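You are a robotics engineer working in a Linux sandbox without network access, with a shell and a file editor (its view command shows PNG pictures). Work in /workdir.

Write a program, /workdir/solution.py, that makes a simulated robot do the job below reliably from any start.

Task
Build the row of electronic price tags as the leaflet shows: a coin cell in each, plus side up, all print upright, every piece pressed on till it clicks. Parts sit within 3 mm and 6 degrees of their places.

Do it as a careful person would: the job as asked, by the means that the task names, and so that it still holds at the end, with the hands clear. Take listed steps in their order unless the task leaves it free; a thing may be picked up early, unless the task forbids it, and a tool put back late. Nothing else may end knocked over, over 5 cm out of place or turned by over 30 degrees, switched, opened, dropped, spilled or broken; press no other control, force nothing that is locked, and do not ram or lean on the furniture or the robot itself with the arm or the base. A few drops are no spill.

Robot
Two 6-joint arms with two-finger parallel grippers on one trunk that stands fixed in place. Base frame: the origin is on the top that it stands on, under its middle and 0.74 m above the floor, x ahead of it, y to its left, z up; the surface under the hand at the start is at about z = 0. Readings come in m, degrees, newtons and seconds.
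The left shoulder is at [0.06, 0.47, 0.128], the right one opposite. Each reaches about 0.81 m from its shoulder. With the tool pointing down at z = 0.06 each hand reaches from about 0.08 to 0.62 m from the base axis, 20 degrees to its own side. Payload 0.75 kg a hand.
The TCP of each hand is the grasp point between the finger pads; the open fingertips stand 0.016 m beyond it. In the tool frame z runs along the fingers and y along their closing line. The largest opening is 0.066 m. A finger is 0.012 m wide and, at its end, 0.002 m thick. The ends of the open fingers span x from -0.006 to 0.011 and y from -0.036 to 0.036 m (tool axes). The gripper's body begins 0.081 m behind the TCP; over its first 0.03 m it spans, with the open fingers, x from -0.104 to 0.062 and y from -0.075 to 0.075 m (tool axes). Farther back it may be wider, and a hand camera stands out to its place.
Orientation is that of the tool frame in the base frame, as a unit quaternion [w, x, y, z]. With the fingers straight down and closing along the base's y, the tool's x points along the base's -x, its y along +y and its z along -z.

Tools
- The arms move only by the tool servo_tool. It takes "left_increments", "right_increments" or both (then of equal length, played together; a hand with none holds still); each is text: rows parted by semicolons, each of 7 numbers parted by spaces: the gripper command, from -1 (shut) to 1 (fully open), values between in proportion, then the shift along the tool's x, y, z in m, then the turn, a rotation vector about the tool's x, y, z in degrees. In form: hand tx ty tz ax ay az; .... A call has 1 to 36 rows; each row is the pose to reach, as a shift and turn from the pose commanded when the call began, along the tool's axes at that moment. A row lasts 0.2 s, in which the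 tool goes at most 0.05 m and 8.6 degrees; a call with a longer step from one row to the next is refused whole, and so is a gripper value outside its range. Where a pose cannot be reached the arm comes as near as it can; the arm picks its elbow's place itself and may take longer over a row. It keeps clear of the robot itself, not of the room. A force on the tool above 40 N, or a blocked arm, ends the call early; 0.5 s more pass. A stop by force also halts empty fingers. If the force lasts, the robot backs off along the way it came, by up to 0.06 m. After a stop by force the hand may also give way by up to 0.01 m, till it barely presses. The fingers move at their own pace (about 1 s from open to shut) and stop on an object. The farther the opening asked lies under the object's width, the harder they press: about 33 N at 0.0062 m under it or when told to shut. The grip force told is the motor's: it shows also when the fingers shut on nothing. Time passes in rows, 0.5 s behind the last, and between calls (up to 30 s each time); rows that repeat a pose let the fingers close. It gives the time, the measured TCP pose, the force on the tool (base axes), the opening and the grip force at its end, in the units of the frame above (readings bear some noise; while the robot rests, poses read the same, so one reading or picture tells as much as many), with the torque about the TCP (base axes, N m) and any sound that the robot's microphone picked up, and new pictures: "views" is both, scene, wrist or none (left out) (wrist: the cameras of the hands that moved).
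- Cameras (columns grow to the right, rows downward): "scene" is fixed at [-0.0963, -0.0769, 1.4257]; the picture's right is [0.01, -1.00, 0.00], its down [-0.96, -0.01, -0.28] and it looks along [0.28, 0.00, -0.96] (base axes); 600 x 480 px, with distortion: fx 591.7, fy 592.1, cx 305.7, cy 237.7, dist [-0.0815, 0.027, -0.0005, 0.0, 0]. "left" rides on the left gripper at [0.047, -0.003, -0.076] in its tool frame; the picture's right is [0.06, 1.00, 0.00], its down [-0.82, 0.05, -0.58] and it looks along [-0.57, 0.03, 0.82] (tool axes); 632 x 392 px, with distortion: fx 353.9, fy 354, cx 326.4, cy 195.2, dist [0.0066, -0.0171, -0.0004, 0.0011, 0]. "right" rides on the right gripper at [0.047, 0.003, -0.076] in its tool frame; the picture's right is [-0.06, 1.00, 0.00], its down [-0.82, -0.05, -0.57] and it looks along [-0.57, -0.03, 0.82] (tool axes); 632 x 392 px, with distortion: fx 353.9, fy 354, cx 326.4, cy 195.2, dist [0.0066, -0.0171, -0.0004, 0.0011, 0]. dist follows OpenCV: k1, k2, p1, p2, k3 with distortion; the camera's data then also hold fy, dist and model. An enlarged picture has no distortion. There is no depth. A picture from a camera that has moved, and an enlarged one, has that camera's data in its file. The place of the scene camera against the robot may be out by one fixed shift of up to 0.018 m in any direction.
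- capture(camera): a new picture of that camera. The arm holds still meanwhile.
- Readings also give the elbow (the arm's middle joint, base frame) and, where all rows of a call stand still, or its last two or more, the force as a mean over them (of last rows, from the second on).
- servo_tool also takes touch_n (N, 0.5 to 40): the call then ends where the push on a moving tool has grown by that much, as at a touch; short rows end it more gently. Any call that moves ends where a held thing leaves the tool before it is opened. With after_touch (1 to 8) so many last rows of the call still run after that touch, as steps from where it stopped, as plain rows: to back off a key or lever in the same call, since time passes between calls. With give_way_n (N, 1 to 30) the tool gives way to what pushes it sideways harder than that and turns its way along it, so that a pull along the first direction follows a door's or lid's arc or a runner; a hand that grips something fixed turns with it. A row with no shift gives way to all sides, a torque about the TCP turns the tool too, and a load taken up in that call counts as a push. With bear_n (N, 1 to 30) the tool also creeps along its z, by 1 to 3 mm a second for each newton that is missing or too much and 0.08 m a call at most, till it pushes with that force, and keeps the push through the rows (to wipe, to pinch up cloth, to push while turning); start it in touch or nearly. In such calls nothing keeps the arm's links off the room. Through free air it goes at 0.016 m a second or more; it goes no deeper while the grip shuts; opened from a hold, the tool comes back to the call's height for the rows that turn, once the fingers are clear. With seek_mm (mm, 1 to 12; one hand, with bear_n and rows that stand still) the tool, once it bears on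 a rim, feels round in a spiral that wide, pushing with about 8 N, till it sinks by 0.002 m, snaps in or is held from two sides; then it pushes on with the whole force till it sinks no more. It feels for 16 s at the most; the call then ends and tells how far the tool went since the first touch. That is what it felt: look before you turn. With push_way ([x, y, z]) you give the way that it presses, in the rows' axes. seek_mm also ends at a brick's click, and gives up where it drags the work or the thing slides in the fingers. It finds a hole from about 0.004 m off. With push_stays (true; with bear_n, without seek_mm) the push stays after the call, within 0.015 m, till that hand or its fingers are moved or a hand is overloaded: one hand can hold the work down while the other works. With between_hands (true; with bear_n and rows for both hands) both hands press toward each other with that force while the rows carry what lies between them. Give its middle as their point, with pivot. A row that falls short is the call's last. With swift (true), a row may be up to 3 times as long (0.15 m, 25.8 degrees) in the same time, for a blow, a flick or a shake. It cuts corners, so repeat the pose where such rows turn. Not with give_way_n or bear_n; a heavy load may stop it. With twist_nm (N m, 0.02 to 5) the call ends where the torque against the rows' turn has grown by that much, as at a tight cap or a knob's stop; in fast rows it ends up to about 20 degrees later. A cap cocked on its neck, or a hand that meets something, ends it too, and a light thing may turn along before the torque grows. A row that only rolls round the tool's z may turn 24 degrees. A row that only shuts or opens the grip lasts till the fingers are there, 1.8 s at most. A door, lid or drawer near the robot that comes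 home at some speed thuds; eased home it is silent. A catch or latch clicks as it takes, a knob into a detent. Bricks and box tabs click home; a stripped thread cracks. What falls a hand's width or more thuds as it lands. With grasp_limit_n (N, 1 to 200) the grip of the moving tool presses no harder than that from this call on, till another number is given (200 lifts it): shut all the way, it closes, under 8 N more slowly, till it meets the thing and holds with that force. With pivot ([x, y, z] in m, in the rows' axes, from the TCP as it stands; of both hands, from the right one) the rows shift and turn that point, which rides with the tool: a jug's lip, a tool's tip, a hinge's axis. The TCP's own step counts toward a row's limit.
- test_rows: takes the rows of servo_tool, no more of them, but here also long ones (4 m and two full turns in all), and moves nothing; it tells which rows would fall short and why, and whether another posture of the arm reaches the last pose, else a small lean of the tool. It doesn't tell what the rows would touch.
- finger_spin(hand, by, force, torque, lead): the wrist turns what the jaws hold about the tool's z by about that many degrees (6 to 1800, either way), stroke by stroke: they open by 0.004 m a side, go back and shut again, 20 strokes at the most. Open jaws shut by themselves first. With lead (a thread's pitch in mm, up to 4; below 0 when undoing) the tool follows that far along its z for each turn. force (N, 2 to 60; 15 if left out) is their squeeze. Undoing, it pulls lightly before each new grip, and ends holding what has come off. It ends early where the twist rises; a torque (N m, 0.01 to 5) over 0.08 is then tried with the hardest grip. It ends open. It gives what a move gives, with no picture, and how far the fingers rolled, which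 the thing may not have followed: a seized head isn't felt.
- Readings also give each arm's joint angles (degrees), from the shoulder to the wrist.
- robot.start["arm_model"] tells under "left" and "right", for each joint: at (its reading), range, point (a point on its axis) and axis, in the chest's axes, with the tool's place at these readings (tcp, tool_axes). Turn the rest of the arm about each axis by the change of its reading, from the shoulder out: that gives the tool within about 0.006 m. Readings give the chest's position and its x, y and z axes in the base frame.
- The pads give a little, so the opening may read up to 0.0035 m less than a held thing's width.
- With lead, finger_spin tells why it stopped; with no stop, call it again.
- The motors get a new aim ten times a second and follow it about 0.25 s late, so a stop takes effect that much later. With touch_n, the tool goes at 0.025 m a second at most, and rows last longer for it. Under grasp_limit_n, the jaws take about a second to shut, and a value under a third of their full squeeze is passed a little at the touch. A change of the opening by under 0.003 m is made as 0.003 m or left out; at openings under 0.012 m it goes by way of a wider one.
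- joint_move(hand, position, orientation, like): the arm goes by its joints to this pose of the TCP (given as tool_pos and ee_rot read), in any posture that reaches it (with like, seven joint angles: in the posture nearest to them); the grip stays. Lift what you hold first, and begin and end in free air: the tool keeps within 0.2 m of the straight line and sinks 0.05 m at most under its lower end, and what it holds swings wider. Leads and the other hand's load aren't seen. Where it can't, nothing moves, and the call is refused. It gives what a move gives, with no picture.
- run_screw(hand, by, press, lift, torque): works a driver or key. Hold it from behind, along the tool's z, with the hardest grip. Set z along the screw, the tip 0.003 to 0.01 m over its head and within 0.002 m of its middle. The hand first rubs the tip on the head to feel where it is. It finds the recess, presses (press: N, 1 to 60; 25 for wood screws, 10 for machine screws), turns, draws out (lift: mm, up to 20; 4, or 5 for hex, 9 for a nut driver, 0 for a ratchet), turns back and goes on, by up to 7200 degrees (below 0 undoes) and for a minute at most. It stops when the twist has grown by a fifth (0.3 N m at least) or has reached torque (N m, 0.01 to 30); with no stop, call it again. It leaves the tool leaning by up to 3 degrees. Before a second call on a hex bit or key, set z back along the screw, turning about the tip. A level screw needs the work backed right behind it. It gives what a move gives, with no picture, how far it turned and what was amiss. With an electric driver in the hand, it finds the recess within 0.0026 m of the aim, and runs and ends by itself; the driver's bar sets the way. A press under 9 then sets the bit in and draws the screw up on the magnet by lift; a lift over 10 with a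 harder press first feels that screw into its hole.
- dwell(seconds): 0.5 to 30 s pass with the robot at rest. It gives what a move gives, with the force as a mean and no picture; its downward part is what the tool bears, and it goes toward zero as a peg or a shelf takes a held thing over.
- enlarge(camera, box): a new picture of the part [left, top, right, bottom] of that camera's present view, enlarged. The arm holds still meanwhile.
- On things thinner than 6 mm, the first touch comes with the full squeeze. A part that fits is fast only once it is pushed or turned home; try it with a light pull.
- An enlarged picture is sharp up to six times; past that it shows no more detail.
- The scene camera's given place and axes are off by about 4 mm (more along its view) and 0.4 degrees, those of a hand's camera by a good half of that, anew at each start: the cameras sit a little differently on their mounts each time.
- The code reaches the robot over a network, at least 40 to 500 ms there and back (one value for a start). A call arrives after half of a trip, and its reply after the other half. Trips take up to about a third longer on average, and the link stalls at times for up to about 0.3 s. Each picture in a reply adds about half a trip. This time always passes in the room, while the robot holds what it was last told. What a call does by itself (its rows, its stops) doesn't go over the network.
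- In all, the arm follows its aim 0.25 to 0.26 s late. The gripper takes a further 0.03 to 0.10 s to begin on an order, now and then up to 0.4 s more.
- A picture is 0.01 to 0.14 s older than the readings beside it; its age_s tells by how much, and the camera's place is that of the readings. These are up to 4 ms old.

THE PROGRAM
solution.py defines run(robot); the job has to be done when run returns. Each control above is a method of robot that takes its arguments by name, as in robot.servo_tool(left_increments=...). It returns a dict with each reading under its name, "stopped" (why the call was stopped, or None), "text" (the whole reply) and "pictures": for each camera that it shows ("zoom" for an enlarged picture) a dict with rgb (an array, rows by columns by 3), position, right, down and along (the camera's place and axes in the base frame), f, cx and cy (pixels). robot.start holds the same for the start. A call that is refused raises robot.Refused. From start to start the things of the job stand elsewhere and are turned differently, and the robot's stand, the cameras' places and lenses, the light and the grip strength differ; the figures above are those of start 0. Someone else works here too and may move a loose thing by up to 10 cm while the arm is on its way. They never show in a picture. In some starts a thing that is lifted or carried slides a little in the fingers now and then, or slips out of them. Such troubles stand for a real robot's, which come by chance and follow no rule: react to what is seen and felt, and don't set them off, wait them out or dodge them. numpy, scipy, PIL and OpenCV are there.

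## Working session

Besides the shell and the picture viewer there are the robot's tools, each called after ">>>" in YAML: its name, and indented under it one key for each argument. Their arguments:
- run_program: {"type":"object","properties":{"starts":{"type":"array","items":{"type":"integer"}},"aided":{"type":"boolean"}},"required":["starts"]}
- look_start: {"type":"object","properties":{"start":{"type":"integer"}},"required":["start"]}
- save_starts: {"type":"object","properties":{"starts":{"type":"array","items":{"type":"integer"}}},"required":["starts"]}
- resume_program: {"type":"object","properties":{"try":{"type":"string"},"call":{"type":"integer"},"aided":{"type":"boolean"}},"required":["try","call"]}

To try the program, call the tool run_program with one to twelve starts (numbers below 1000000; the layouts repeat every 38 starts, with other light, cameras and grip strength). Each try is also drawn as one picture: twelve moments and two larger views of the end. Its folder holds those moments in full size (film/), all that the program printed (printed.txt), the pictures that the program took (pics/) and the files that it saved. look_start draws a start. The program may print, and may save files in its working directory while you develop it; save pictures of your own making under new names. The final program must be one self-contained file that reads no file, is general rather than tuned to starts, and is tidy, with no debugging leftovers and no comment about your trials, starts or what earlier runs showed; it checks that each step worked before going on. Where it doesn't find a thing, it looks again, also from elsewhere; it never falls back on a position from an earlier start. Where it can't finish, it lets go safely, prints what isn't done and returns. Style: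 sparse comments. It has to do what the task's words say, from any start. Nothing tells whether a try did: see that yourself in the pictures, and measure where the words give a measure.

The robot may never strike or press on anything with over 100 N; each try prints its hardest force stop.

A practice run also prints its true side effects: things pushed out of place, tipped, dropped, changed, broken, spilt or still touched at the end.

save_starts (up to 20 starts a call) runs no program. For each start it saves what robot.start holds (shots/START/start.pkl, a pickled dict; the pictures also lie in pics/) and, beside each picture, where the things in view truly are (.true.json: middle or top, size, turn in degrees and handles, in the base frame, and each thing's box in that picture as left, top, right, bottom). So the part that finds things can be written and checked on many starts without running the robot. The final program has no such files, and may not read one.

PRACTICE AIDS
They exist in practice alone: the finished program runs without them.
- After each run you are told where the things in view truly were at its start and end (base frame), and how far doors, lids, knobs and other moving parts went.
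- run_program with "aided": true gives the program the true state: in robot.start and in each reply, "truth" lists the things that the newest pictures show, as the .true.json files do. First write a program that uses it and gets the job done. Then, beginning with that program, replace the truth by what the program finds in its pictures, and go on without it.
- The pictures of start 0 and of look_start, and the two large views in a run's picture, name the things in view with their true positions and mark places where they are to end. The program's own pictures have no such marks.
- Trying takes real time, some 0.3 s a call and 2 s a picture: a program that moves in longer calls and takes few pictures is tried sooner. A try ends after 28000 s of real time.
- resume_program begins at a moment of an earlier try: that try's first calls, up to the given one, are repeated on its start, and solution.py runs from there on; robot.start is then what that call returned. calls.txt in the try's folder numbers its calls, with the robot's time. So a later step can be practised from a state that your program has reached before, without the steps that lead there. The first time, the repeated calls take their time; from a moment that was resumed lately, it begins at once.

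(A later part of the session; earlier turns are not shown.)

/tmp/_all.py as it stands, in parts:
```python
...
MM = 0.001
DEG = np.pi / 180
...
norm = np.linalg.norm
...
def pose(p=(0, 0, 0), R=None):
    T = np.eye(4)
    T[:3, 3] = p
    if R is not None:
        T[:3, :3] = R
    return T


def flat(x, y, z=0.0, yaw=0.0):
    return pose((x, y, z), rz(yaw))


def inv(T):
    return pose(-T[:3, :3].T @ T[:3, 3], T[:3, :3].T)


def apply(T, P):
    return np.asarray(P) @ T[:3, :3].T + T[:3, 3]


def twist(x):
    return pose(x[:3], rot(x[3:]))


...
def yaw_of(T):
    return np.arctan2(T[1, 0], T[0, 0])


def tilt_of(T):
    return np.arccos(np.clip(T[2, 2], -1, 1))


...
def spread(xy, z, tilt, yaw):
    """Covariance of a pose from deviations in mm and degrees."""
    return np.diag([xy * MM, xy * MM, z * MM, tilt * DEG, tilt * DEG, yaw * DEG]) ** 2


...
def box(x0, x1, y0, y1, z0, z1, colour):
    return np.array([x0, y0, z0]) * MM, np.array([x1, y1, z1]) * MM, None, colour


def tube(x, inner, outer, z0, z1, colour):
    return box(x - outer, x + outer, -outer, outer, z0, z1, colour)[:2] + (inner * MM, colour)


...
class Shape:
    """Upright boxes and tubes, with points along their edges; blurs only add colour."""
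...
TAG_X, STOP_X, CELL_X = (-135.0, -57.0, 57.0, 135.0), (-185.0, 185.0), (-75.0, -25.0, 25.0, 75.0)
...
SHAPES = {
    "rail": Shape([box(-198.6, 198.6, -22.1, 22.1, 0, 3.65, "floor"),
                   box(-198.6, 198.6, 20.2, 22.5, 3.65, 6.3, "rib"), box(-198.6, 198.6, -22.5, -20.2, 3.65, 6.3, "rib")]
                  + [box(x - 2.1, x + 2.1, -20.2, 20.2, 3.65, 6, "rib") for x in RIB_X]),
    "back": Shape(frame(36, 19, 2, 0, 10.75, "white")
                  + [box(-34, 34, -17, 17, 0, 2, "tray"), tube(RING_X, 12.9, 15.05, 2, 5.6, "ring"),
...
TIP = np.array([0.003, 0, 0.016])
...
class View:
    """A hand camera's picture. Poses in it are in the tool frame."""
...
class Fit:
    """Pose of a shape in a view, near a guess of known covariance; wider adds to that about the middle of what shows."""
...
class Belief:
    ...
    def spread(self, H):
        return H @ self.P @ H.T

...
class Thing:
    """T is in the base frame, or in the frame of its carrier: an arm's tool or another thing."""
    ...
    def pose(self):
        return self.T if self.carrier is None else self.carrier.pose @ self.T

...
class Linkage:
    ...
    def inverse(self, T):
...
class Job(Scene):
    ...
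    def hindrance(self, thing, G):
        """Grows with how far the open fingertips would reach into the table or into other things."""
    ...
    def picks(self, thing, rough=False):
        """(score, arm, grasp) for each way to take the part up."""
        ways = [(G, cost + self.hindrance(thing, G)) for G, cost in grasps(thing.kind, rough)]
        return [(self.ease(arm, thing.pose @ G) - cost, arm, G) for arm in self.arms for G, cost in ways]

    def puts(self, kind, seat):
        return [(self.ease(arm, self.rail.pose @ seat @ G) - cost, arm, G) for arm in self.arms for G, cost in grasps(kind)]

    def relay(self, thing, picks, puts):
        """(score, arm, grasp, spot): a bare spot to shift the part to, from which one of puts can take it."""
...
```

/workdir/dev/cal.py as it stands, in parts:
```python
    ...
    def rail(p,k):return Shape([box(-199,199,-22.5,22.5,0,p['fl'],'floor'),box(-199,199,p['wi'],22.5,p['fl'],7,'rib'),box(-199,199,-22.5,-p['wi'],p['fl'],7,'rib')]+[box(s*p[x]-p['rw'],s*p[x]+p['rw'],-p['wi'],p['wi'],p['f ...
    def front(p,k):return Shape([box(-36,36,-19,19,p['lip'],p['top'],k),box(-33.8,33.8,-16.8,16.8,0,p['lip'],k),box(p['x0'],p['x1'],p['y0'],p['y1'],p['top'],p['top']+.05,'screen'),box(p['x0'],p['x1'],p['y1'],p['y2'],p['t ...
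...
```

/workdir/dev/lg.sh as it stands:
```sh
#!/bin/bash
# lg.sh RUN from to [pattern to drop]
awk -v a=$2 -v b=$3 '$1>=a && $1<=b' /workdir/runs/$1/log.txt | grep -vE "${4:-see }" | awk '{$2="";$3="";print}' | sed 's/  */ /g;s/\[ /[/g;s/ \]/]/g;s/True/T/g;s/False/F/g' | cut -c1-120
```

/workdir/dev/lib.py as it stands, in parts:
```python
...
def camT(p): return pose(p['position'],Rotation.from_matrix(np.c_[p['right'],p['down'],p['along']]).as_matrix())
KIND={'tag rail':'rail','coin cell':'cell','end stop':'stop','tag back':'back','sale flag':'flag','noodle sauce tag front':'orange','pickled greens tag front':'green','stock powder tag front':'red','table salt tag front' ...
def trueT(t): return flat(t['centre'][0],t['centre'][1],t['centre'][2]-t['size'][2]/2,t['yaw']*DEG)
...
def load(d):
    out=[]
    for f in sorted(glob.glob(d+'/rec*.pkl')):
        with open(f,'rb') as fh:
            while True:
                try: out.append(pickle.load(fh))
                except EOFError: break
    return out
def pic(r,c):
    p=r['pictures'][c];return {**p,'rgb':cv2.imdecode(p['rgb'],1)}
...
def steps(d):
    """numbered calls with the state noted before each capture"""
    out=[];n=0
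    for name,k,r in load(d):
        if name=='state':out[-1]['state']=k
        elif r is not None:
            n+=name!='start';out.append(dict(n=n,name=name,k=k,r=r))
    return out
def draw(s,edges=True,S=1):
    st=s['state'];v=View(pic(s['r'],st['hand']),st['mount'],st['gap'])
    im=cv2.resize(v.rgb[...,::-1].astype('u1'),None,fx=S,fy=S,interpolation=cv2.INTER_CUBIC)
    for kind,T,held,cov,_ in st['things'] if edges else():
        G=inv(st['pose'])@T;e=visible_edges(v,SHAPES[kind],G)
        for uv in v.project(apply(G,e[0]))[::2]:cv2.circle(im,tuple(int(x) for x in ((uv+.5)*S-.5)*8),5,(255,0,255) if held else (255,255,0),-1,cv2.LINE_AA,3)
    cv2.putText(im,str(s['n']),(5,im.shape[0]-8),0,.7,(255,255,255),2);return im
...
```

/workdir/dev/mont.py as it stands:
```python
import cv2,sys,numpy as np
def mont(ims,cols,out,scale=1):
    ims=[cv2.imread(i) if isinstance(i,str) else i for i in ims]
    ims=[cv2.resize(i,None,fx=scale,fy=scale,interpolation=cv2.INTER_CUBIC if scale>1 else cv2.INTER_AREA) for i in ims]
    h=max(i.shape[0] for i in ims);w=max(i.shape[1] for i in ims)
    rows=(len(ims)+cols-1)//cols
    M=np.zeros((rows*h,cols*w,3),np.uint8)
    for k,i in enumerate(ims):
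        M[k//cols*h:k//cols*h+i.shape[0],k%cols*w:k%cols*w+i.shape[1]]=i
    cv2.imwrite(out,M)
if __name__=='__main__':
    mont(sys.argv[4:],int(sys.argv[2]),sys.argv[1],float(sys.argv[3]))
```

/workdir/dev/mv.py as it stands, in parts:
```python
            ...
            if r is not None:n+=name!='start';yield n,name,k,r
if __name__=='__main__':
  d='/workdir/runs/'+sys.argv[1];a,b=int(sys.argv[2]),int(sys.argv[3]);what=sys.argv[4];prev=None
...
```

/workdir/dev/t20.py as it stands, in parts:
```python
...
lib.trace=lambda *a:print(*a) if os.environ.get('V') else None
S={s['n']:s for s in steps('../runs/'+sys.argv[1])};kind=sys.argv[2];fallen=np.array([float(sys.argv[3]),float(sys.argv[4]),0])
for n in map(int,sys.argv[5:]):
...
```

View /workdir/dev/m.png

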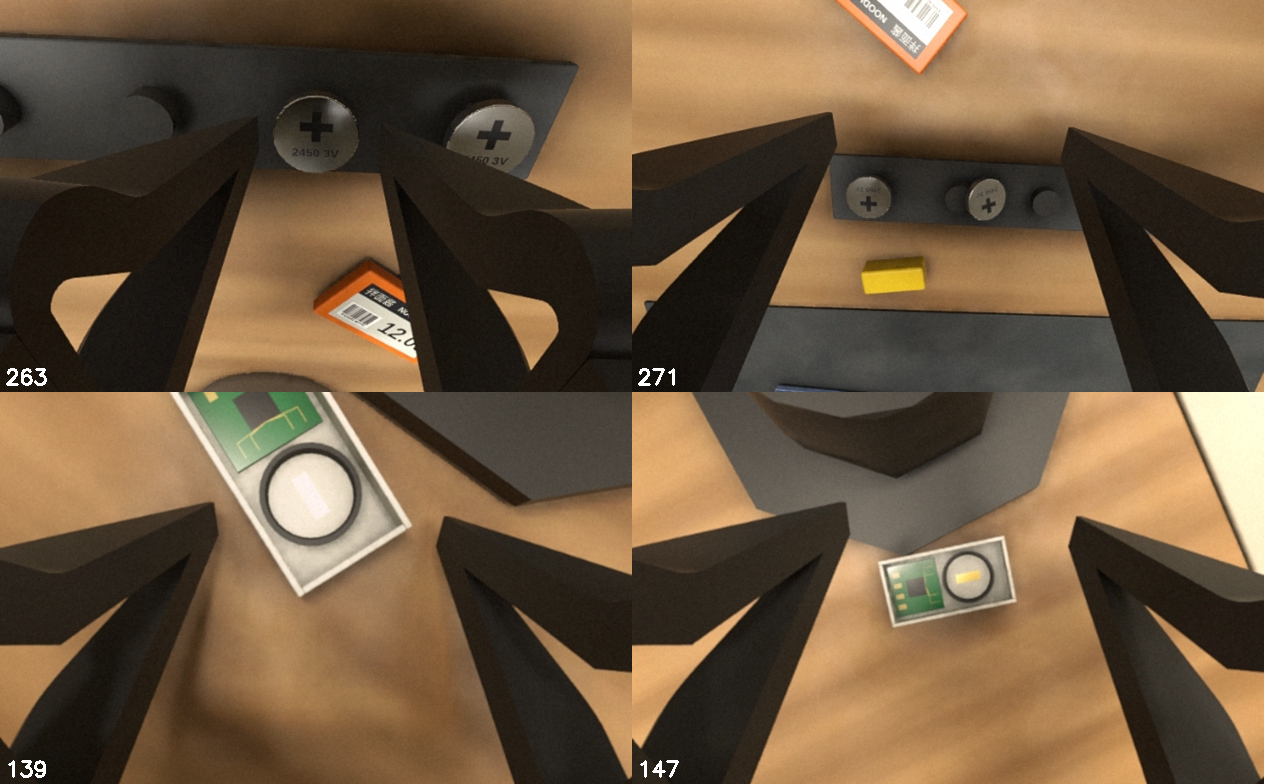

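```bash
cd /workdir/dev; ./lg.sh 022_start7 312 330 "see |try" | head -8; cat > t21.py <<'E'
from lib import *
import json
for n in range(38):
    st=pickle.load(open(f'/workdir/shots/{n}/start.pkl','rb'));tr={}
    for f in glob.glob(f'/workdir/shots/{n}/pics/*.true.json'):
        for t in json.load(open(f))['things']:tr[t['name'],tuple(t['centre'])]=t
    class R:start=st
    j=Job(R);j.room.front[:]=.55;j.room.sides=[-.65,.65];j.rail.T=flat(5,5)
    for t in tr.values():
        k=KIND.get(t['name'])
        if k in(None,'rail','stand','cell'):continue
        T=trueT(t);d=min(norm(T[:2,3]-a.link.shoulder[:2]) for a in j.arms)
        if d>.2:continue
        th=Thing(j.belief,k,T,spread(1,1,1,1));s=max(j.picks(th),key=first);r=max(j.picks(th,True),key=first);G=r[2]
        sq=max((p for p in j.picks(th,True) if np.abs(p[2][:2,1]).max()>.99),key=first)
        rad=T[:2,3]-r[1].link.shoulder[:2]
        if s[0]<-1.5:print(n,k,'d %.3f'%d,'ang %d'%(np.arccos(abs(rad@T[:2,0])/d)/DEG),'direct %.1f square %.1f rough %.1f'%(s[0],sq[0],r[0]),'turn',round(np.arccos(abs(G[1,1]))/DEG),'tip',(apply(G,TIP)/MM).round()[0],'lean',round(180-tilt_of(G)/DEG))
E
python3 t21.py
```

```text
312 SEATED cell
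312 PUT cell [-0.2 -0.5 0.2 -1.9 -0.4 -0.1] true 0.6 0.8 1 yaw 0 tilt 4
312 PLAN cell [0.22 -0.009 0.008] 0.045 left -12.21
312 RELAY -9.15 left [0.14 0.02 0.]
312 MISHAP a cell part is out of reach
330 found cell [0.154 -0.312 0.007] 1.2 inf T
3 back d 0.172 ang 66 direct -2.3 square -0.9 rough -0.9 turn 0 tip -22.0 lean 35
3 stop d 0.183 ang 72 direct -1.8 square -0.5 rough -0.5 turn 90 tip 0.0 lean 20
5 stop d 0.131 ang 88 direct -9.0 square -1.7 rough -1.7 turn 90 tip 0.0 lean 20
7 black d 0.174 ang 84 direct -3.2 square -2.2 rough -1.3 turn 20 tip -22.0 lean 35
10 back d 0.134 ang 76 direct -9.0 square -8.2 rough -2.9 turn 35 tip -22.0 lean 35
10 flag d 0.161 ang 71 direct -4.7 square -0.7 rough -0.7 turn 90 tip 0.0 lean 20
10 stop d 0.151 ang 57 direct -4.8 square -1.7 rough -1.7 turn 90 tip 0.0 lean 20
11 black d 0.159 ang 67 direct -4.2 square -1.8 rough -1.1 turn 20 tip -22.0 lean 20
12 black d 0.174 ang 72 direct -2.7 square -0.9 rough -0.9 turn 0 tip -22.0 lean 35
13 back d 0.166 ang 65 direct -3.0 square -0.9 rough -0.9 turn 0 tip -22.0 lean 35
13 back d 0.155 ang 52 direct -2.9 square -0.9 rough -0.9 turn 0 tip 22.0 lean 35
15 red d 0.153 ang 29 direct -2.0 square -2.2 rough -1.5 turn 35 tip -6.0 lean 20
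17 orange d 0.190 ang 78 direct -1.8 square -0.8 rough -0.8 turn 20 tip -6.0 lean 20
31 stop d 0.145 ang 87 direct -9.0 square -0.7 rough -0.7 turn 90 tip 0.0 lean 20
32 green d 0.173 ang 63 direct -2.0 square -0.8 rough -0.8 turn 0 tip -22.0 lean 20
```

```bash
cd /workdir/dev; cat > t22.py <<'E'
from lib import *
def job_at(run,n):
    S=steps('../runs/'+run)
    class R:start={**S[0]['r'],'pictures':{c:pic(S[0]['r'],c) for c in S[0]['r']['pictures']}}
    j=Job(R);st=[s for s in S if s['n']<=n and 'state' in s][-1]['state'];j.room.front[:]=.52;j.room.bare[:]=True
    for k,T,held,_,_ in st['things']:
        if k=='rail':j.rail.T=T;j.things.append(j.rail)
        elif k=='stand':j.stand.T=T;j.things.append(j.stand)
        else:j.things.append(Thing(j.belief,k,T,spread(1,1,1,1)))
    return j
if __name__=='__main__':
    j=job_at('022_start7',312)
    c=[t for t in j.things if t.kind=='cell' and norm(t.pose[:2,3]-(.22,-.009))<.005][-1]
    print(c.pose.round(3));j.things=[j.stand,j.rail,c]
    for sc,a,G in sorted(j.picks(c,True),key=first,reverse=True)[:5]:print(round(sc,2),a.hand,round(j.hindrance(c,G),1),a.link.inverse(c.pose@G)/DEG)
    seat=flat(.045,0,.007)
    print([(round(s,2),a.hand) for s,a,G in j.puts('cell',seat)])
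    print(j.relay(c,j.picks(c,True),j.puts('cell',seat))[0])
E
python3 t22.py
```

```text
[[ 0.22  0.98 -0.02  0.22]
 [-0.88  0.2   0.44 -0.01]
 [ 0.43 -0.08  0.9   0.01]
 [ 0.    0.    0.    1.  ]]
0.0 left 0.0 [-67.94  23.23 102.35 -16.45  30.78  21.61]
0.0 left 0.0 [ -67.84   22.71  103.86  -17.01   29.87 -157.67]
0.0 left 0.0 [ -67.64   22.8   103.7   -17.12   29.99 -127.41]
0.0 left 0.0 [-68.14  23.14 102.52 -16.35  30.67  51.35]
0.0 left 0.0 [ -67.73   22.74  103.8   -17.08   29.91 -142.52]
[(np.float64(-9.11), 'left'), (np.float64(-9.11), 'left'), (np.float64(-9.11), 'right'), (np.float64(-9.11), 'right')]
-9.152500647701606
```

```bash
cd /workdir/dev; python3 - <<'E'
from lib import *
ims=[]
for run,ns in (('022_start1',(255,258,267,270)),('022_start24',(190,193,206,209))):
    S={s['n']:s for s in steps('../runs/'+run)}
    for n in ns:
        while 'state' not in S[n]:n+=1
        s=S[n];st=s['state'];im=draw(s,False,2)[120:440,480:880].copy()
        t=min((t for t in s['r']['truth'] if t['name']=='coin cell'),key=lambda t:norm(t['centre']-st['pose'][:3,3]))
        T=min((t[1] for t in st['things'] if t[0]=='cell'),key=lambda T:norm(T[:3,3]-st['pose'][:3,3]))
        cv2.putText(im,'%d true %d est %d'%(n,t['yaw'],yaw_of(T)/DEG),(5,20),0,.7,(255,255,255),2);ims.append(im)
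mont(ims,4,'m.png',.85)
E
```

```text
(no output)
```

View /workdir/dev/m.png

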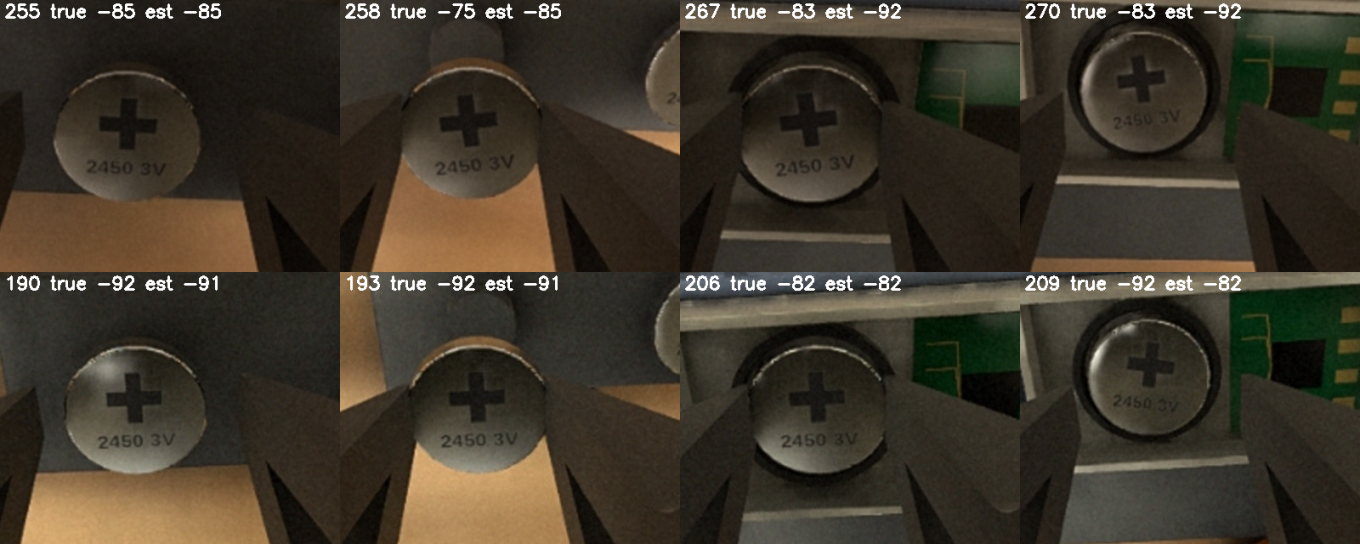

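```bash
cd /workdir/dev; python3 - <<'E'
from lib import *
V=[]
for run in('022_start1','022_start24','022_start7'):
    for s in steps('../runs/'+run):
        if 'state' not in s:continue
        st=s['state'];T=[t[1] for t in st['things'] if t[0]=='stand'][0];p=apply(inv(T),st['pose'][:3,3])
        if abs(p[1])<.02 and abs(p[0])<.1 and p[2]<.09 and not any(t[2] for t in st['things']):V.append((s,T))
V=V[::2];print(len(V))
for h in(3,4,5,6):
    sh=Shape([box(-100,100,-20,20,0,h,'stand')]+[tube(x,0,8.5,h,13,'post') for x in CELL_X]);q=[];dz=[]
    for s,T in V:
        st=s['state'];v=View(pic(s['r'],st['hand']),st['mount'],st['gap']);I=inv(st['pose'])
        cs=[t[1] for t in st['things'] if t[0]=='cell' and t[1][2,3]>.01 and norm(t[1][:2,3]-T[:2,3])<.1]
        f=Fit(v,sh,I@T,spread(1,1,1,1),others=[(SHAPES['cell'],I@c) for c in cs]);q.append(f.quality)
        c=min(cs,key=lambda c:norm(c[:3,3]-st['pose'][:3,3]),default=None)
        if c is not None:
            g=Fit(v,SHAPES['cell'],I@c,spread(1,1,1,1))
            if g.quality>.8 and f.quality>.6:dz.append((inv(f.T@twist(f.rest))@g.T@twist(g.rest))[2,3]/MM-h)
    print(h,np.mean(q).round(3),'cell over plate',np.median(dz).round(2),np.std(dz).round(2))
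E
```

```text
34
3 0.697 cell over plate 9.72 1.75
4 0.749 cell over plate 8.74 1.0
5 0.783 cell over plate 8.57 1.27
6 0.763 cell over plate 8.15 1.41
```

```bash
cd /workdir && ls && wc -l src/*.py && cat dev/build.sh && cat src/a_base.py src/b_models.py
```

```text
__pycache__
dev
pics
runs
shots
solution.py
src
start0
  101 src/a_base.py
  127 src/b_models.py
  219 src/c_fit.py
   97 src/d_belief.py
  205 src/e_arm.py
   88 src/f_room.py
  117 src/g_find.py
  217 src/h_eyes.py
  410 src/i_job.py
 1581 total
#!/bin/bash
# build.sh [extra dev files]: concatenates src into solution.py
cd /workdir; cat src/[a-z]_*.py "$@" > solution.py; python3 -m py_compile solution.py && wc -l solution.py
"""Builds the row of electronic price tags with two arms and their hand cameras."""
import cv2
import numpy as np
from scipy import linalg, ndimage, special
from scipy.spatial.transform import Rotation

MM = 0.001
DEG = np.pi / 180
EX, EY, EZ = np.eye(3)
RNG = np.random.default_rng(0)
norm = np.linalg.norm


# ---------------------------------------------------------------- poses

def rot(v):
    return Rotation.from_rotvec(v).as_matrix()


def rotvec(R):
    return Rotation.from_matrix(R[:3, :3]).as_rotvec()


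def rz(a):
    c, s = np.cos(a), np.sin(a)
    return np.array([[c, -s, 0], [s, c, 0], [0, 0, 1]])


def ry(a):
    c, s = np.cos(a), np.sin(a)
    return np.array([[c, 0, s], [0, 1, 0], [-s, 0, c]])


def pose(p=(0, 0, 0), R=None):
    T = np.eye(4)
    T[:3, 3] = p
    if R is not None:
        T[:3, :3] = R
    return T


def flat(x, y, z=0.0, yaw=0.0):
    return pose((x, y, z), rz(yaw))


def inv(T):
    return pose(-T[:3, :3].T @ T[:3, 3], T[:3, :3].T)


def apply(T, P):
    return np.asarray(P) @ T[:3, :3].T + T[:3, 3]


def twist(x):
    return pose(x[:3], rot(x[3:]))


def offset(A, B):
    """Shift and turn from A to B in A's axes."""
    D = inv(A) @ B
    return np.r_[D[:3, 3], rotvec(D)]


def adjoint(T):
    """Maps a small motion in T's own axes to one in the outer axes."""
    A = np.zeros((6, 6))
    A[:3, :3] = A[3:, 3:] = T[:3, :3]
    A[:3, 3:] = np.cross(T[:3, 3], T[:3, :3].T).T
    return A


def raised(T, dz):
    return pose(EZ * dz) @ T


def yaw_of(T):
    return np.arctan2(T[1, 0], T[0, 0])


def tilt_of(T):
    return np.arccos(np.clip(T[2, 2], -1, 1))


HALF_TURN = flat(0, 0, 0, np.pi)


def first(items):
    return items[0]


def wrap(a):
    return (a + np.pi) % (2 * np.pi) - np.pi


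def spread(xy, z, tilt, yaw):
    """Covariance of a pose from deviations in mm and degrees."""
    return np.diag([xy * MM, xy * MM, z * MM, tilt * DEG, tilt * DEG, yaw * DEG]) ** 2


def grid(xs, ys, z=0.0):
    return np.stack(np.meshgrid(xs, ys, z, indexing="ij"), -1)[:, :, 0]


# ---------------------------------------------------------------- shapes of the parts
# Part frame: origin under the middle, x to the row's right, y to the print's top. Sizes in mm.

COLOUR = {k: np.array(v, float) for k, v in dict(
    wood=(180, 130, 82), mat=(60, 60, 57), stand=(88, 86, 82), paper=(215, 203, 185),
    rib=(140, 150, 182), floor=(118, 127, 156), white=(200, 192, 172), tray=(172, 164, 148),
    ring=(50, 48, 48), board=(38, 108, 52), chip=(38, 34, 32), gold=(215, 175, 75),
    screen=(185, 183, 163), header=(58, 56, 54), plus=(88, 86, 82), pink=(210, 70, 128),
    yellow=(220, 184, 48), orange=(215, 108, 42), green=(52, 135, 66), red=(180, 42, 36),
    black=(52, 51, 50), post=(34, 33, 32), star=(215, 150, 50), steel=(-1, -0.95, -0.87)).items()}
SHINES = (55, 190)  # steel mirrors the room: its colour is a negative share of either of these
SIDE_SHADE = 0.62


def box(x0, x1, y0, y1, z0, z1, colour):
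    return np.array([x0, y0, z0]) * MM, np.array([x1, y1, z1]) * MM, None, colour


def tube(x, inner, outer, z0, z1, colour):
    return box(x - outer, x + outer, -outer, outer, z0, z1, colour)[:2] + (inner * MM, colour)


def frame(hx, hy, wall, z0, z1, colour):
    return [box(-hx, hx, hy - wall, hy, z0, z1, colour), box(-hx, hx, -hy, wall - hy, z0, z1, colour),
            box(-hx, wall - hx, -hy, hy, z0, z1, colour), box(hx - wall, hx, -hy, hy, z0, z1, colour)]


class Shape:
    """Upright boxes and tubes, with points along their edges; blurs only add colour."""

    def __init__(self, solids, blurs=()):
        edges = [e for s in solids for e in self.edges_of(*s[:3])]
        self.sharp, self.blurs = solids, blurs
        self.solids = solids = [*solids, *blurs]
        self.lo = np.array([s[0] for s in solids])
        self.hi = np.array([s[1] for s in solids])
        self.colours = np.array([COLOUR[s[3]] for s in solids])
        self.size = self.hi.max(0) - self.lo.min(0)
        self.corners = np.array([(-1, -1, 0), (1, -1, 0), (1, 1, 0), (-1, 1, 0)]) * self.size / 2
        self.points = np.vstack([e[0] for e in edges])
        self.tangents = np.vstack([e[1] for e in edges])

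    def with_part(self, kind, at):
        """This shape with a part fixed on it, less what the part hides. A cell has play, so it is a blur."""
        part = SHAPES[kind]
        sharp, blurs = ([s for s in own if (np.abs(np.array(s[:2]) - at)[:, :2] > part.size[:2] / 2 - MM).any()]
                        + [(lo + at, hi + at, *rest) for lo, hi, *rest in added]
                        for own, added in zip((self.sharp, self.blurs), ((), part.sharp[:1]) if kind == "cell" else (part.sharp, part.blurs)))
        return Shape(sharp, blurs)

    @staticmethod
    def edges_of(lo, hi, inner):
        levels = (lo[2], hi[2]) if hi[2] - lo[2] > 1.2 * MM else (hi[2],)
        if inner is not None:
            a = np.arange(48) * np.pi / 24
            c, s, mid = np.cos(a), np.sin(a), (lo + hi) / 2
            for r in filter(None, (inner, (hi[0] - lo[0]) / 2)):
                for z in levels:
                    yield np.c_[mid[0] + r * c, mid[1] + r * s, z + 0 * a], np.c_[-s, c, 0 * a]
            return
        for k in range(3):
            n = int((hi[k] - lo[k]) / (1.7 * MM))
            if n < (4 if k == 2 else 2):
                continue
            along = np.linspace(lo[k], hi[k], n + 2)[1:-1]
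            ends = [(lo[0], hi[0]), (lo[1], hi[1]), levels]
            ends[k] = (0,)
            for corner in [(x, y, z) for x in ends[0] for y in ends[1] for z in ends[2]]:
                t = np.eye(3)[k]
                yield corner + along[:, None] * t, np.tile(t, (n, 1))

    def cast(self, origin, rays):
        """Distance and colour of each ray's first hit; inf where it misses."""
        rays = np.where(np.abs(rays) < 1e-9, 1e-9, rays)
        best, colour = np.full(len(rays), np.inf), np.zeros((len(rays), 3))
        recip = 1 / rays.T
        for (lo, hi, inner, _), tint in zip(self.solids, self.colours):
            a, b = (lo - origin)[:, None] * recip, (hi - origin)[:, None] * recip
            near, far = np.minimum(a, b), np.maximum(a, b)
            enter, leave = near.max(0), far.min(0)
            if inner is not None:
                o, d2 = (origin - (lo + hi) / 2)[:2], (rays[:, :2] ** 2).sum(1)
                mid = -(rays[:, :2] @ o) / d2
                miss2 = o @ o - mid ** 2 * d2
                half, hole = (np.sqrt(np.maximum(r * r - miss2, 0) / d2) for r in ((hi[0] - lo[0]) / 2, inner))
                enter, leave = np.maximum(near[2], mid - half), np.minimum(far[2], mid + half)
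                enter = np.where(np.abs(enter - mid) < hole, mid + hole, enter)
            hit = (enter < leave) & (enter > 0) & (enter < best)
            best[hit] = enter[hit]
            colour[hit] = tint * np.where(enter[hit] > near[2][hit], SIDE_SHADE, 1.0)[:, None]
        return best, colour


RAIL_FLOOR, CELL_SEAT, FRONT_SEAT, RING_X, STAND_PLATE, STAND_TOP = 4.0, 3.0, 9.0, -12.0, 4.0, 13.0
TAG_X, STOP_X, CELL_X = (-135.0, -57.0, 57.0, 135.0), (-185.0, 185.0), (-75.0, -25.0, 25.0, 75.0)
RIB_X = [side * x for x in (18, 96, 174, 196) for side in (-1, 1)]
FRONTS = ("orange", "green", "red", "black")
SHAPES = {
    "rail": Shape([box(-198.6, 198.6, -22.1, 22.1, 0, 3.65, "floor"),
                   box(-198.6, 198.6, 20.2, 22.5, 3.65, 6.3, "rib"), box(-198.6, 198.6, -22.5, -20.2, 3.65, 6.3, "rib")]
                  + [box(x - 2.1, x + 2.1, -20.2, 20.2, 3.65, 6, "rib") for x in RIB_X]),
    "back": Shape(frame(36, 19, 2, 0, 10.75, "white")
                  + [box(-34, 34, -17, 17, 0, 2, "tray"), tube(RING_X, 12.9, 15.05, 2, 5.6, "ring"),
                     tube(RING_X, 0, 12.91, 2, 3, "white"), box(-19, -5, -2.45, 2.45, 2.5, 3.1, "gold"),
                     box(5.35, 33.45, -15.1, 15.1, 2, 3.8, "board"), box(13.6, 24.15, -5.35, 4.9, 3.8, 3.9, "chip")]),
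    "cell": Shape([tube(0, 0, 12.07, 0.4, 4.8, "steel"),
                   box(-4.8, 4.8, 1.8, 4.5, 4.8, 5, "plus"), box(-1.35, 1.35, -1.7, 8, 4.8, 5, "plus")]),
    "stand": Shape([box(-100, 100, -20, 20, 0, STAND_PLATE, "stand")] + [tube(x, 0, 8.5, STAND_PLATE, STAND_TOP, "post") for x in CELL_X]),
    "flag": Shape([box(-15, 15, -19.1, 19.1, 0, 15.5, "pink"), box(-14.3, 14.3, 15.5, 18.1, 15.5, 15.6, "white")],
                  [tube(0, 0, 10.5, 15.5, 15.6, "star")]),
    "stop": Shape([box(-7.65, 7.65, -18.85, 18.85, 0, 15.3, "yellow")]),
    **{colour: Shape([box(-35.95, 35.95, -18.85, 18.85, 2, 8.5, colour), box(-33.2, 33.2, -16.2, 16.2, 0, 2, colour),
                      box(-30.1, 30.1, -14.6, 5.75, 8.2, 8.6, "screen"), box(-30.1, 30.1, 5.75, 14.55, 8.2, 8.6, "header")])
       for colour in FRONTS},
}


def family(kind):
    return FRONTS if kind in FRONTS else (kind,)


def from_above(shape, P):
    """Heights and colours of the shape over these points; the height is -inf beside it."""
    far, colour = shape.cast(EZ * 100, P - EZ * 100)
    return 100 - 100 * far, np.maximum(colour, -SHINES[1] * colour)
```

```bash
cd /workdir && cat src/c_fit.py src/d_belief.py
```

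```text
# ---------------------------------------------------------------- fitting shapes to a picture

TIP = np.array([0.003, 0, 0.016])
# One finger's outline in the tool frame, y counted from its pad.
FINGER = np.array([[-13, 0, -52], [-1.9, 0, 16], [8.3, 0, 16], [8.5, 2, 16], [13.7, 24.7, -19.5],
                   [17, 26, -19.5], [17, 90, -19.5], [-13, 90, -52]]) * MM


def finger_outlines(gap):
    return [(FINGER + EY * gap / 2) * (1, side, 1) for side in (1, -1)]


class View:
    """A hand camera's picture. Poses in it are in the tool frame."""

    def __init__(self, picture, mount, gap):
        self.rgb = picture["rgb"].astype(np.float32)
        self.f = np.array([picture["f"], picture.get("fy", picture["f"])])
        self.centre = np.array([picture["cx"], picture["cy"]])
        self.dist = np.array(picture.get("dist", np.zeros(5)), float)
        self.gap = gap
        self.sharp = cv2.GaussianBlur(self.rgb, (0, 0), 0.7)
        self.soft = cv2.GaussianBlur(self.rgb, (0, 0), 2.5)
        self.set_mount(mount)

    def set_mount(self, mount):
        self.mount, self.to_camera = mount, inv(mount)
        hidden = np.zeros(self.rgb.shape[:2], np.uint8)
        for outline in finger_outlines(self.gap):
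            Q = apply(self.to_camera, outline)
            cv2.fillPoly(hidden, [np.int32(Q[:, :2] / Q[:, 2:] * self.f + self.centre)], 1)
        hidden[[0, -1]] = hidden[:, [0, -1]] = 1
        self.clear = cv2.distanceTransform(1 - hidden, cv2.DIST_L2, 3)

    def project(self, P):
        Q = apply(self.to_camera, P)
        z = np.maximum(Q[..., 2], 1e-3)
        x, y = np.clip(Q[..., 0] / z, -1.5, 1.5), np.clip(Q[..., 1] / z, -1.5, 1.5)
        k1, k2, p1, p2, k3 = self.dist
        r2 = x * x + y * y
        k = 1 + r2 * (k1 + r2 * (k2 + r2 * k3))
        return np.stack([x * k + 2 * p1 * x * y + p2 * (r2 + 2 * x * x),
                         y * k + p1 * (r2 + 2 * y * y) + 2 * p2 * x * y], -1) * self.f + self.centre

    @staticmethod
    def read(image, uv):
        return cv2.remap(image, uv.astype(np.float32), None, cv2.INTER_LINEAR)

    def sees(self, uv, margin=4):
        u = np.clip(uv[..., 0], 0, self.clear.shape[1] - 1).astype(int)
        v = np.clip(uv[..., 1], 0, self.clear.shape[0] - 1).astype(int)
        return self.clear[v, u] > margin


def contrast(a, b):
    return 2 * (a - b) / (a + b + 16)


def visible_edges(view, shape, T, others=()):
    """Edge points that show, with the colour steps expected across them over wood and over the mat."""
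    P, t = apply(T, shape.points), shape.tangents @ T[:3, :3].T
    eye = view.mount[:3, 3]
    far = norm(P - eye, axis=1)
    ray = (P - eye) / far[:, None]
    across = np.cross(ray, t)
    length = norm(across, axis=1)
    index = np.flatnonzero(view.sees(view.project(P)) & (far < 0.55) & (length > 0.3) & (RNG.random(len(P)) < length * 0.16 / far + 0.15))
    P, far, ray, across = P[index], far[index], ray[index], across[index] / length[index, None]
    rays = np.vstack([ray + across * px / view.f[0] for px in (0.05, -0.05, 1.5, -1.5)])
    depth, colour = shape.cast(apply(inv(T), eye), rays @ T[:3, :3])
    depth, colour = depth.reshape(4, -1), colour.reshape(4, -1, 3)
    keep = (np.abs(depth[:2].min(0) - far) < 0.5 * MM) & (np.abs(colour[0] - colour[1]).sum(1) > 0.5)
    P, index, across, ray, far = P[keep], index[keep], across[keep], ray[keep], far[keep]
    depth, colour, keep = depth[2:, keep], colour[2:, keep], np.ones(len(P), bool)
    rays = np.vstack([ray + across * px / view.f[0] for px in (1.5, -1.5, 4, -4)])
    for other, To in others:
        hit, tint = other.cast(apply(inv(To), eye), rays @ To[:3, :3])
        hit, tint = hit.reshape(4, -1), tint.reshape(4, -1, 3)
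        keep &= hit[2:].min(0) > far - 2.5 * MM
        colour, depth = np.where((hit[:2] < depth)[..., None], tint[:2], colour), np.minimum(depth, hit[:2])
    steps = []
    for ground in ("wood", "mat"):
        for shine in SHINES if (colour < 0).any() else SHINES[:1]:
            sides = np.where(np.isinf(depth)[..., None], COLOUR[ground] * 0.85, np.maximum(colour, -shine * colour))
            steps.append(contrast(sides[0], sides[1]))
    steps = np.stack(steps, 1)
    keep &= norm(steps, axis=2).max(1) > 0.15
    return shape.points[index[keep]], shape.tangents[index[keep]], across[keep] @ T[:3, :3], steps[keep]


class Edges:
    """How well the picture shows each expected edge, at offsets along the edge's normal."""

    def __init__(self, view, T, points, tangents, across, steps, reach):
        P, R = apply(T, points), T[:3, :3]
        self.uv = uv = view.project(P)
        moves = np.stack([view.project(P + R[:, k] * 1e-5) - uv for k in range(3)], -1) / 1e-5
        along = np.einsum("nik,nk->ni", moves, tangents)
        along /= norm(along, axis=1)[:, None]
        normal = np.c_[-along[:, 1], along[:, 0]]
        pull = np.einsum("ni,nik->nk", normal, moves)
        sign = np.sign((pull * across).sum(1))[:, None]
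        self.normal, pull = normal * sign, pull * sign
        self.J = np.c_[pull, np.cross(points, pull)]
        self.reach = reach
        grid = uv[:, None] + np.arange(-reach - 1, reach + 2)[:, None] * self.normal[:, None]
        line = sum(view.read(view.sharp, grid + k * along[:, None]) for k in (-2, 0, 2)) / 3
        slope = line[:, 2:] - line[:, :-2]
        level = view.read(view.soft, grid[:, 1:-1]) + 8
        size = norm(steps, axis=2) + 1e-6
        way = steps / size[..., None]
        step = slope / level
        match = np.einsum("nkc,ngc->nkg", step, way)
        stray = np.sqrt(np.maximum((step ** 2).sum(2)[..., None] - match ** 2, 0))
        score = np.clip(match - 0.6 * stray, 0, None) / (0.18 * size[:, None] + 0.03)
        ground = score.argmax(2)[..., None]
        self.score = np.tanh(score.max(2)) * view.sees(grid[:, 1:-1], 3)
        self.raw = np.take_along_axis(np.einsum("nkc,ngc->nkg", slope, way), ground, 2)[..., 0]

    def peaks(self):
        a, b, c = self.raw[:, :-2], self.raw[:, 1:-1], self.raw[:, 2:]
        is_peak = (b > a) & (b >= c)
        place = np.arange(1 - self.reach, self.reach) + 0.5 * (c - a) / np.where(is_peak, 2 * b - a - c, np.inf)
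        return place, self.score[:, 1:-1] * is_peak

    def search(self, root):
        """The best small motion by ever narrower random draws; root is the prior's square root."""
        A, rows = self.J @ root, np.arange(len(self.J))
        drawn, width = np.zeros((1, 6)), np.eye(6) * 1.2
        for count, blur in ((1500, 0.16), (700, 0.1), (500, 0.06), (400, 0.04), (300, 0.02)):
            table = ndimage.maximum_filter1d(self.score, 1 + 2 * int(blur * self.reach), axis=1)
            table = ndimage.gaussian_filter1d(table, 0.7 + blur * self.reach / 2, axis=1)
            table[:, [0, -1]] = 0
            x = np.vstack([drawn, drawn[RNG.integers(len(drawn), size=count)] + RNG.normal(size=(count, 6)) @ width])
            k = np.clip(np.rint(x @ A.T).astype(int) + self.reach, 0, 2 * self.reach)
            value = table[rows, k].mean(1) - 0.004 * (x ** 2).sum(1)
            drawn = x[np.argsort(-value)[:20]]
            width = np.linalg.cholesky(np.linalg.inv(A.T @ A / len(A) / (blur * self.reach / 2.5) ** 2 + 4 * np.eye(6))).T
        return root @ drawn[0]

    def refine(self, prior, mean):
        place, weight = self.peaks()
        x = np.zeros(6)
        for sigma in (2.2, 1.6, 1.2, 0.9, 0.8, 0.7):
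            near = weight * np.exp(-0.5 * ((place - (self.J @ x)[:, None]) / sigma) ** 2)
            total = near.sum(1) + 1e-9
            w = total / (total + 0.15) / 2.0
            info, pull = self.J.T @ (self.J * w[:, None]), self.J.T @ (w * (near * place).sum(1) / total)
            x = np.linalg.solve(info + prior, pull + prior @ mean)
        self.found = (weight * (np.abs(place - (self.J @ x)[:, None]) < 1.5)).max(1) > 0.25
        return x, info, pull - info @ x


class Fit:
    """Pose of a shape in a view, near a guess of known covariance; wider adds to that about the middle of what shows."""

    def __init__(self, view, shape, guess, cov, wider=np.zeros((6, 6)), others=()):
        self.T, self.quality, self.count = guess, 0.0, 0
        for stage in range(4):
            if stage < 3:
                seen = visible_edges(view, shape, self.T, others)
            if len(seen[0]) < 12:
                self.quality = 0.0
                return
            middle = adjoint(pose(seen[0].mean(0)))
            if stage == 0:
                cov = cov + middle @ wider @ middle.T
                root, few = np.linalg.cholesky(cov), [a[::1 + len(a) // 400] for a in seen]
                reach = 2.5 * norm(Edges(view, self.T, *few, 2).J @ root, axis=1).mean()
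                x = Edges(view, self.T, *few, int(np.clip(reach, 8, 70))).search(root)
            else:
                self.edges = Edges(view, self.T, *seen, 7)
                x, info, pull = self.edges.refine(np.linalg.inv(cov), offset(self.T, guess))
                crosswise = self.edges.found[np.abs(seen[1][:, 1]) > 0.7]
                self.quality = min(self.edges.found.mean(), 0.15 + (crosswise.sum() + 3) / (len(crosswise) + 3))
                self.count = len(seen[0])
            self.T = self.T @ twist(x)
        cov = np.linalg.inv(info + np.linalg.inv(spread(50, 50, 50, 50)))
        ray, extent = seen[0].mean(0) - apply(inv(self.T), view.mount[:3, 3]), np.ptp(seen[0], axis=0).max()
        # The errors along one long edge don't average out.
        self.rest, self.noise = cov @ pull, cov * np.clip(extent / 0.05, 1, 4) + middle @ spread(0.15, 0.15, 0, 0.15) @ middle.T
        self.depth_noise = middle @ spread(0, 0, 0.4, 0) @ middle.T
        self.depth_noise[:3, :3] += np.outer(ray, ray) * (norm(ray) / view.f[0] / min(shape.size.max(), 0.07)) ** 2


def top_of(view, kind, G):
    """The colours seen at points all over a part's top, its own colours there, and which of them show."""
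    shape = SHAPES[kind]
    P = grid(*(np.linspace(-0.47, 0.47, n) * size for n, size in zip((30, 30), shape.size))).reshape(-1, 3)
    height, colours = from_above(shape, P)
    uv = view.project(apply(G, P + np.maximum(height, 0)[:, None] * EZ))
    return view.read(view.sharp, uv[None])[0], colours, view.sees(uv) & (height > 0)


def likeness(view, kind, G):
    seen, own, shown = top_of(view, kind, G)
    return np.corrcoef(seen[shown].ravel(), own[shown].ravel())[0, 1] if shown.mean() > 0.3 else 0.0


def uprightness(view, kind, G):
    """Above 0 if the part lies as G says, below 0 if it lies half a turn round."""
    seen, own, shown = top_of(view, kind, G)
    both = shown & shown[::-1]
    seen, own = (seen - seen[::-1])[both], (own - own[::-1])[both]
    return np.sum(seen * own) / (norm(seen) * norm(own) + 3e4)


def hue_errors(view, G):
    """How ill each front's colour, with any glare, explains the frame seen round a screen."""
    seen, own, shown = top_of(view, FRONTS[0], G)
    rim, screen = (seen[shown & (own == COLOUR[name]).all(1)] for name in (FRONTS[0], "screen"))
    if min(len(rim), len(screen)) < 25:
        return 0.0
    ratio = (np.median(rim, axis=0) + 1) / (np.percentile(screen, 75, axis=0) + 1)
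    glare = np.geomspace(25, 900, 24)[:, None] - 40
    errors = [ratio - (COLOUR[name] + glare) / (COLOUR["screen"] + glare) for name in FRONTS]
    return np.min(np.std(errors, axis=2) + 0.15 * np.abs(np.mean(errors, axis=2)), axis=1)


# ---------------------------------------------------------------- what is known of the things and the arms

class Belief:
    """One Kalman filter over the arms' own errors and the poses of all things."""

    def __init__(self):
        self.P, self.members = np.zeros((0, 0)), []

    def add(self, member, cov):
        member.index = np.arange(len(self.P), len(self.P) + len(cov))
        self.P = linalg.block_diag(self.P, cov)
        self.members.append(member)

    def rows(self, *blocks):
        H = np.zeros((6, len(self.P)))
        for index, block in blocks:
            H[:, index] += block
        return H

    def spread(self, H):
        return H @ self.P @ H.T

    def assign(self, index, H, noise):
        """The errors at index become H times all errors, plus noise."""
        cross = H @ self.P
        self.P[index], self.P[:, index] = cross, cross.T
        self.P[np.ix_(index, index)] = cross @ H.T + noise

    def loosen(self, index, noise):
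        self.P[np.ix_(index, index)] += noise

    def surprise(self, H, residual, noise):
        return residual @ np.linalg.solve(self.spread(H) + noise, residual)

    def update(self, H, residual, noise):
        cross = self.P @ H.T
        gain = np.linalg.solve(H @ cross + noise, cross.T).T
        self.P -= gain @ cross.T
        self.P = (self.P + self.P.T) / 2
        step = gain @ residual
        for member in self.members:
            member.correct(step[member.index])


class Thing:
    """T is in the base frame, or in the frame of its carrier: an arm's tool or another thing."""

    def __init__(self, belief, kind, T, cov, carrier=None):
        self.belief, self.kind, self.shape, self.T, self.carrier = belief, kind, SHAPES[kind], T, carrier
        self.merit, self.upright, self.hues = 0.0, 0.1, np.zeros(len(FRONTS))
        belief.add(self, cov)

    def correct(self, step):
        self.T = self.T @ twist(step)

    @property
    def pose(self):
        return self.T if self.carrier is None else self.carrier.pose @ self.T

    def turn_round(self):
        self.T, self.upright = self.T @ HALF_TURN, -self.upright
        self.belief.assign(self.index, self.belief.rows((self.index, adjoint(HALF_TURN))), 0)

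    def recognise(self, view, G):
        """Adds a view's say on its colour and on which way up its print lies."""
        weight = min(1, 0.15 / norm(G[:3, 3] - view.mount[:3, 3]))
        self.upright += weight * uprightness(view, self.kind, G)
        if self.kind in FRONTS:
            self.hues += weight * hue_errors(view, G)
            self.kind = FRONTS[self.hues.argmin()]
            self.shape = SHAPES[self.kind]

    def settle(self):
        if self.upright < 0:
            self.turn_round()

    def near(self, point, distance):
        return norm(np.maximum(np.abs(apply(inv(self.pose), point)) - self.shape.size / 2, 0)[:2]) < distance

    def slopes(self):
        H = self.belief.rows((self.index, np.eye(6)))
        return H if self.carrier is None else H + adjoint(inv(self.T)) @ self.carrier.slopes()

    def seen_from(self, other):
        G = inv(other.pose) @ self.pose
        return G, self.slopes() - adjoint(inv(G)) @ other.slopes()

    def hand_over(self, carrier, noise):
        self.T, H = (self.pose, self.slopes()) if carrier is None else self.seen_from(carrier)
        self.carrier = carrier
        self.belief.assign(self.index, H, noise)

    def reset(self, T, cov, carrier=None):
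        self.T, self.carrier = T, carrier
        self.belief.assign(self.index, self.belief.rows(), cov)
```

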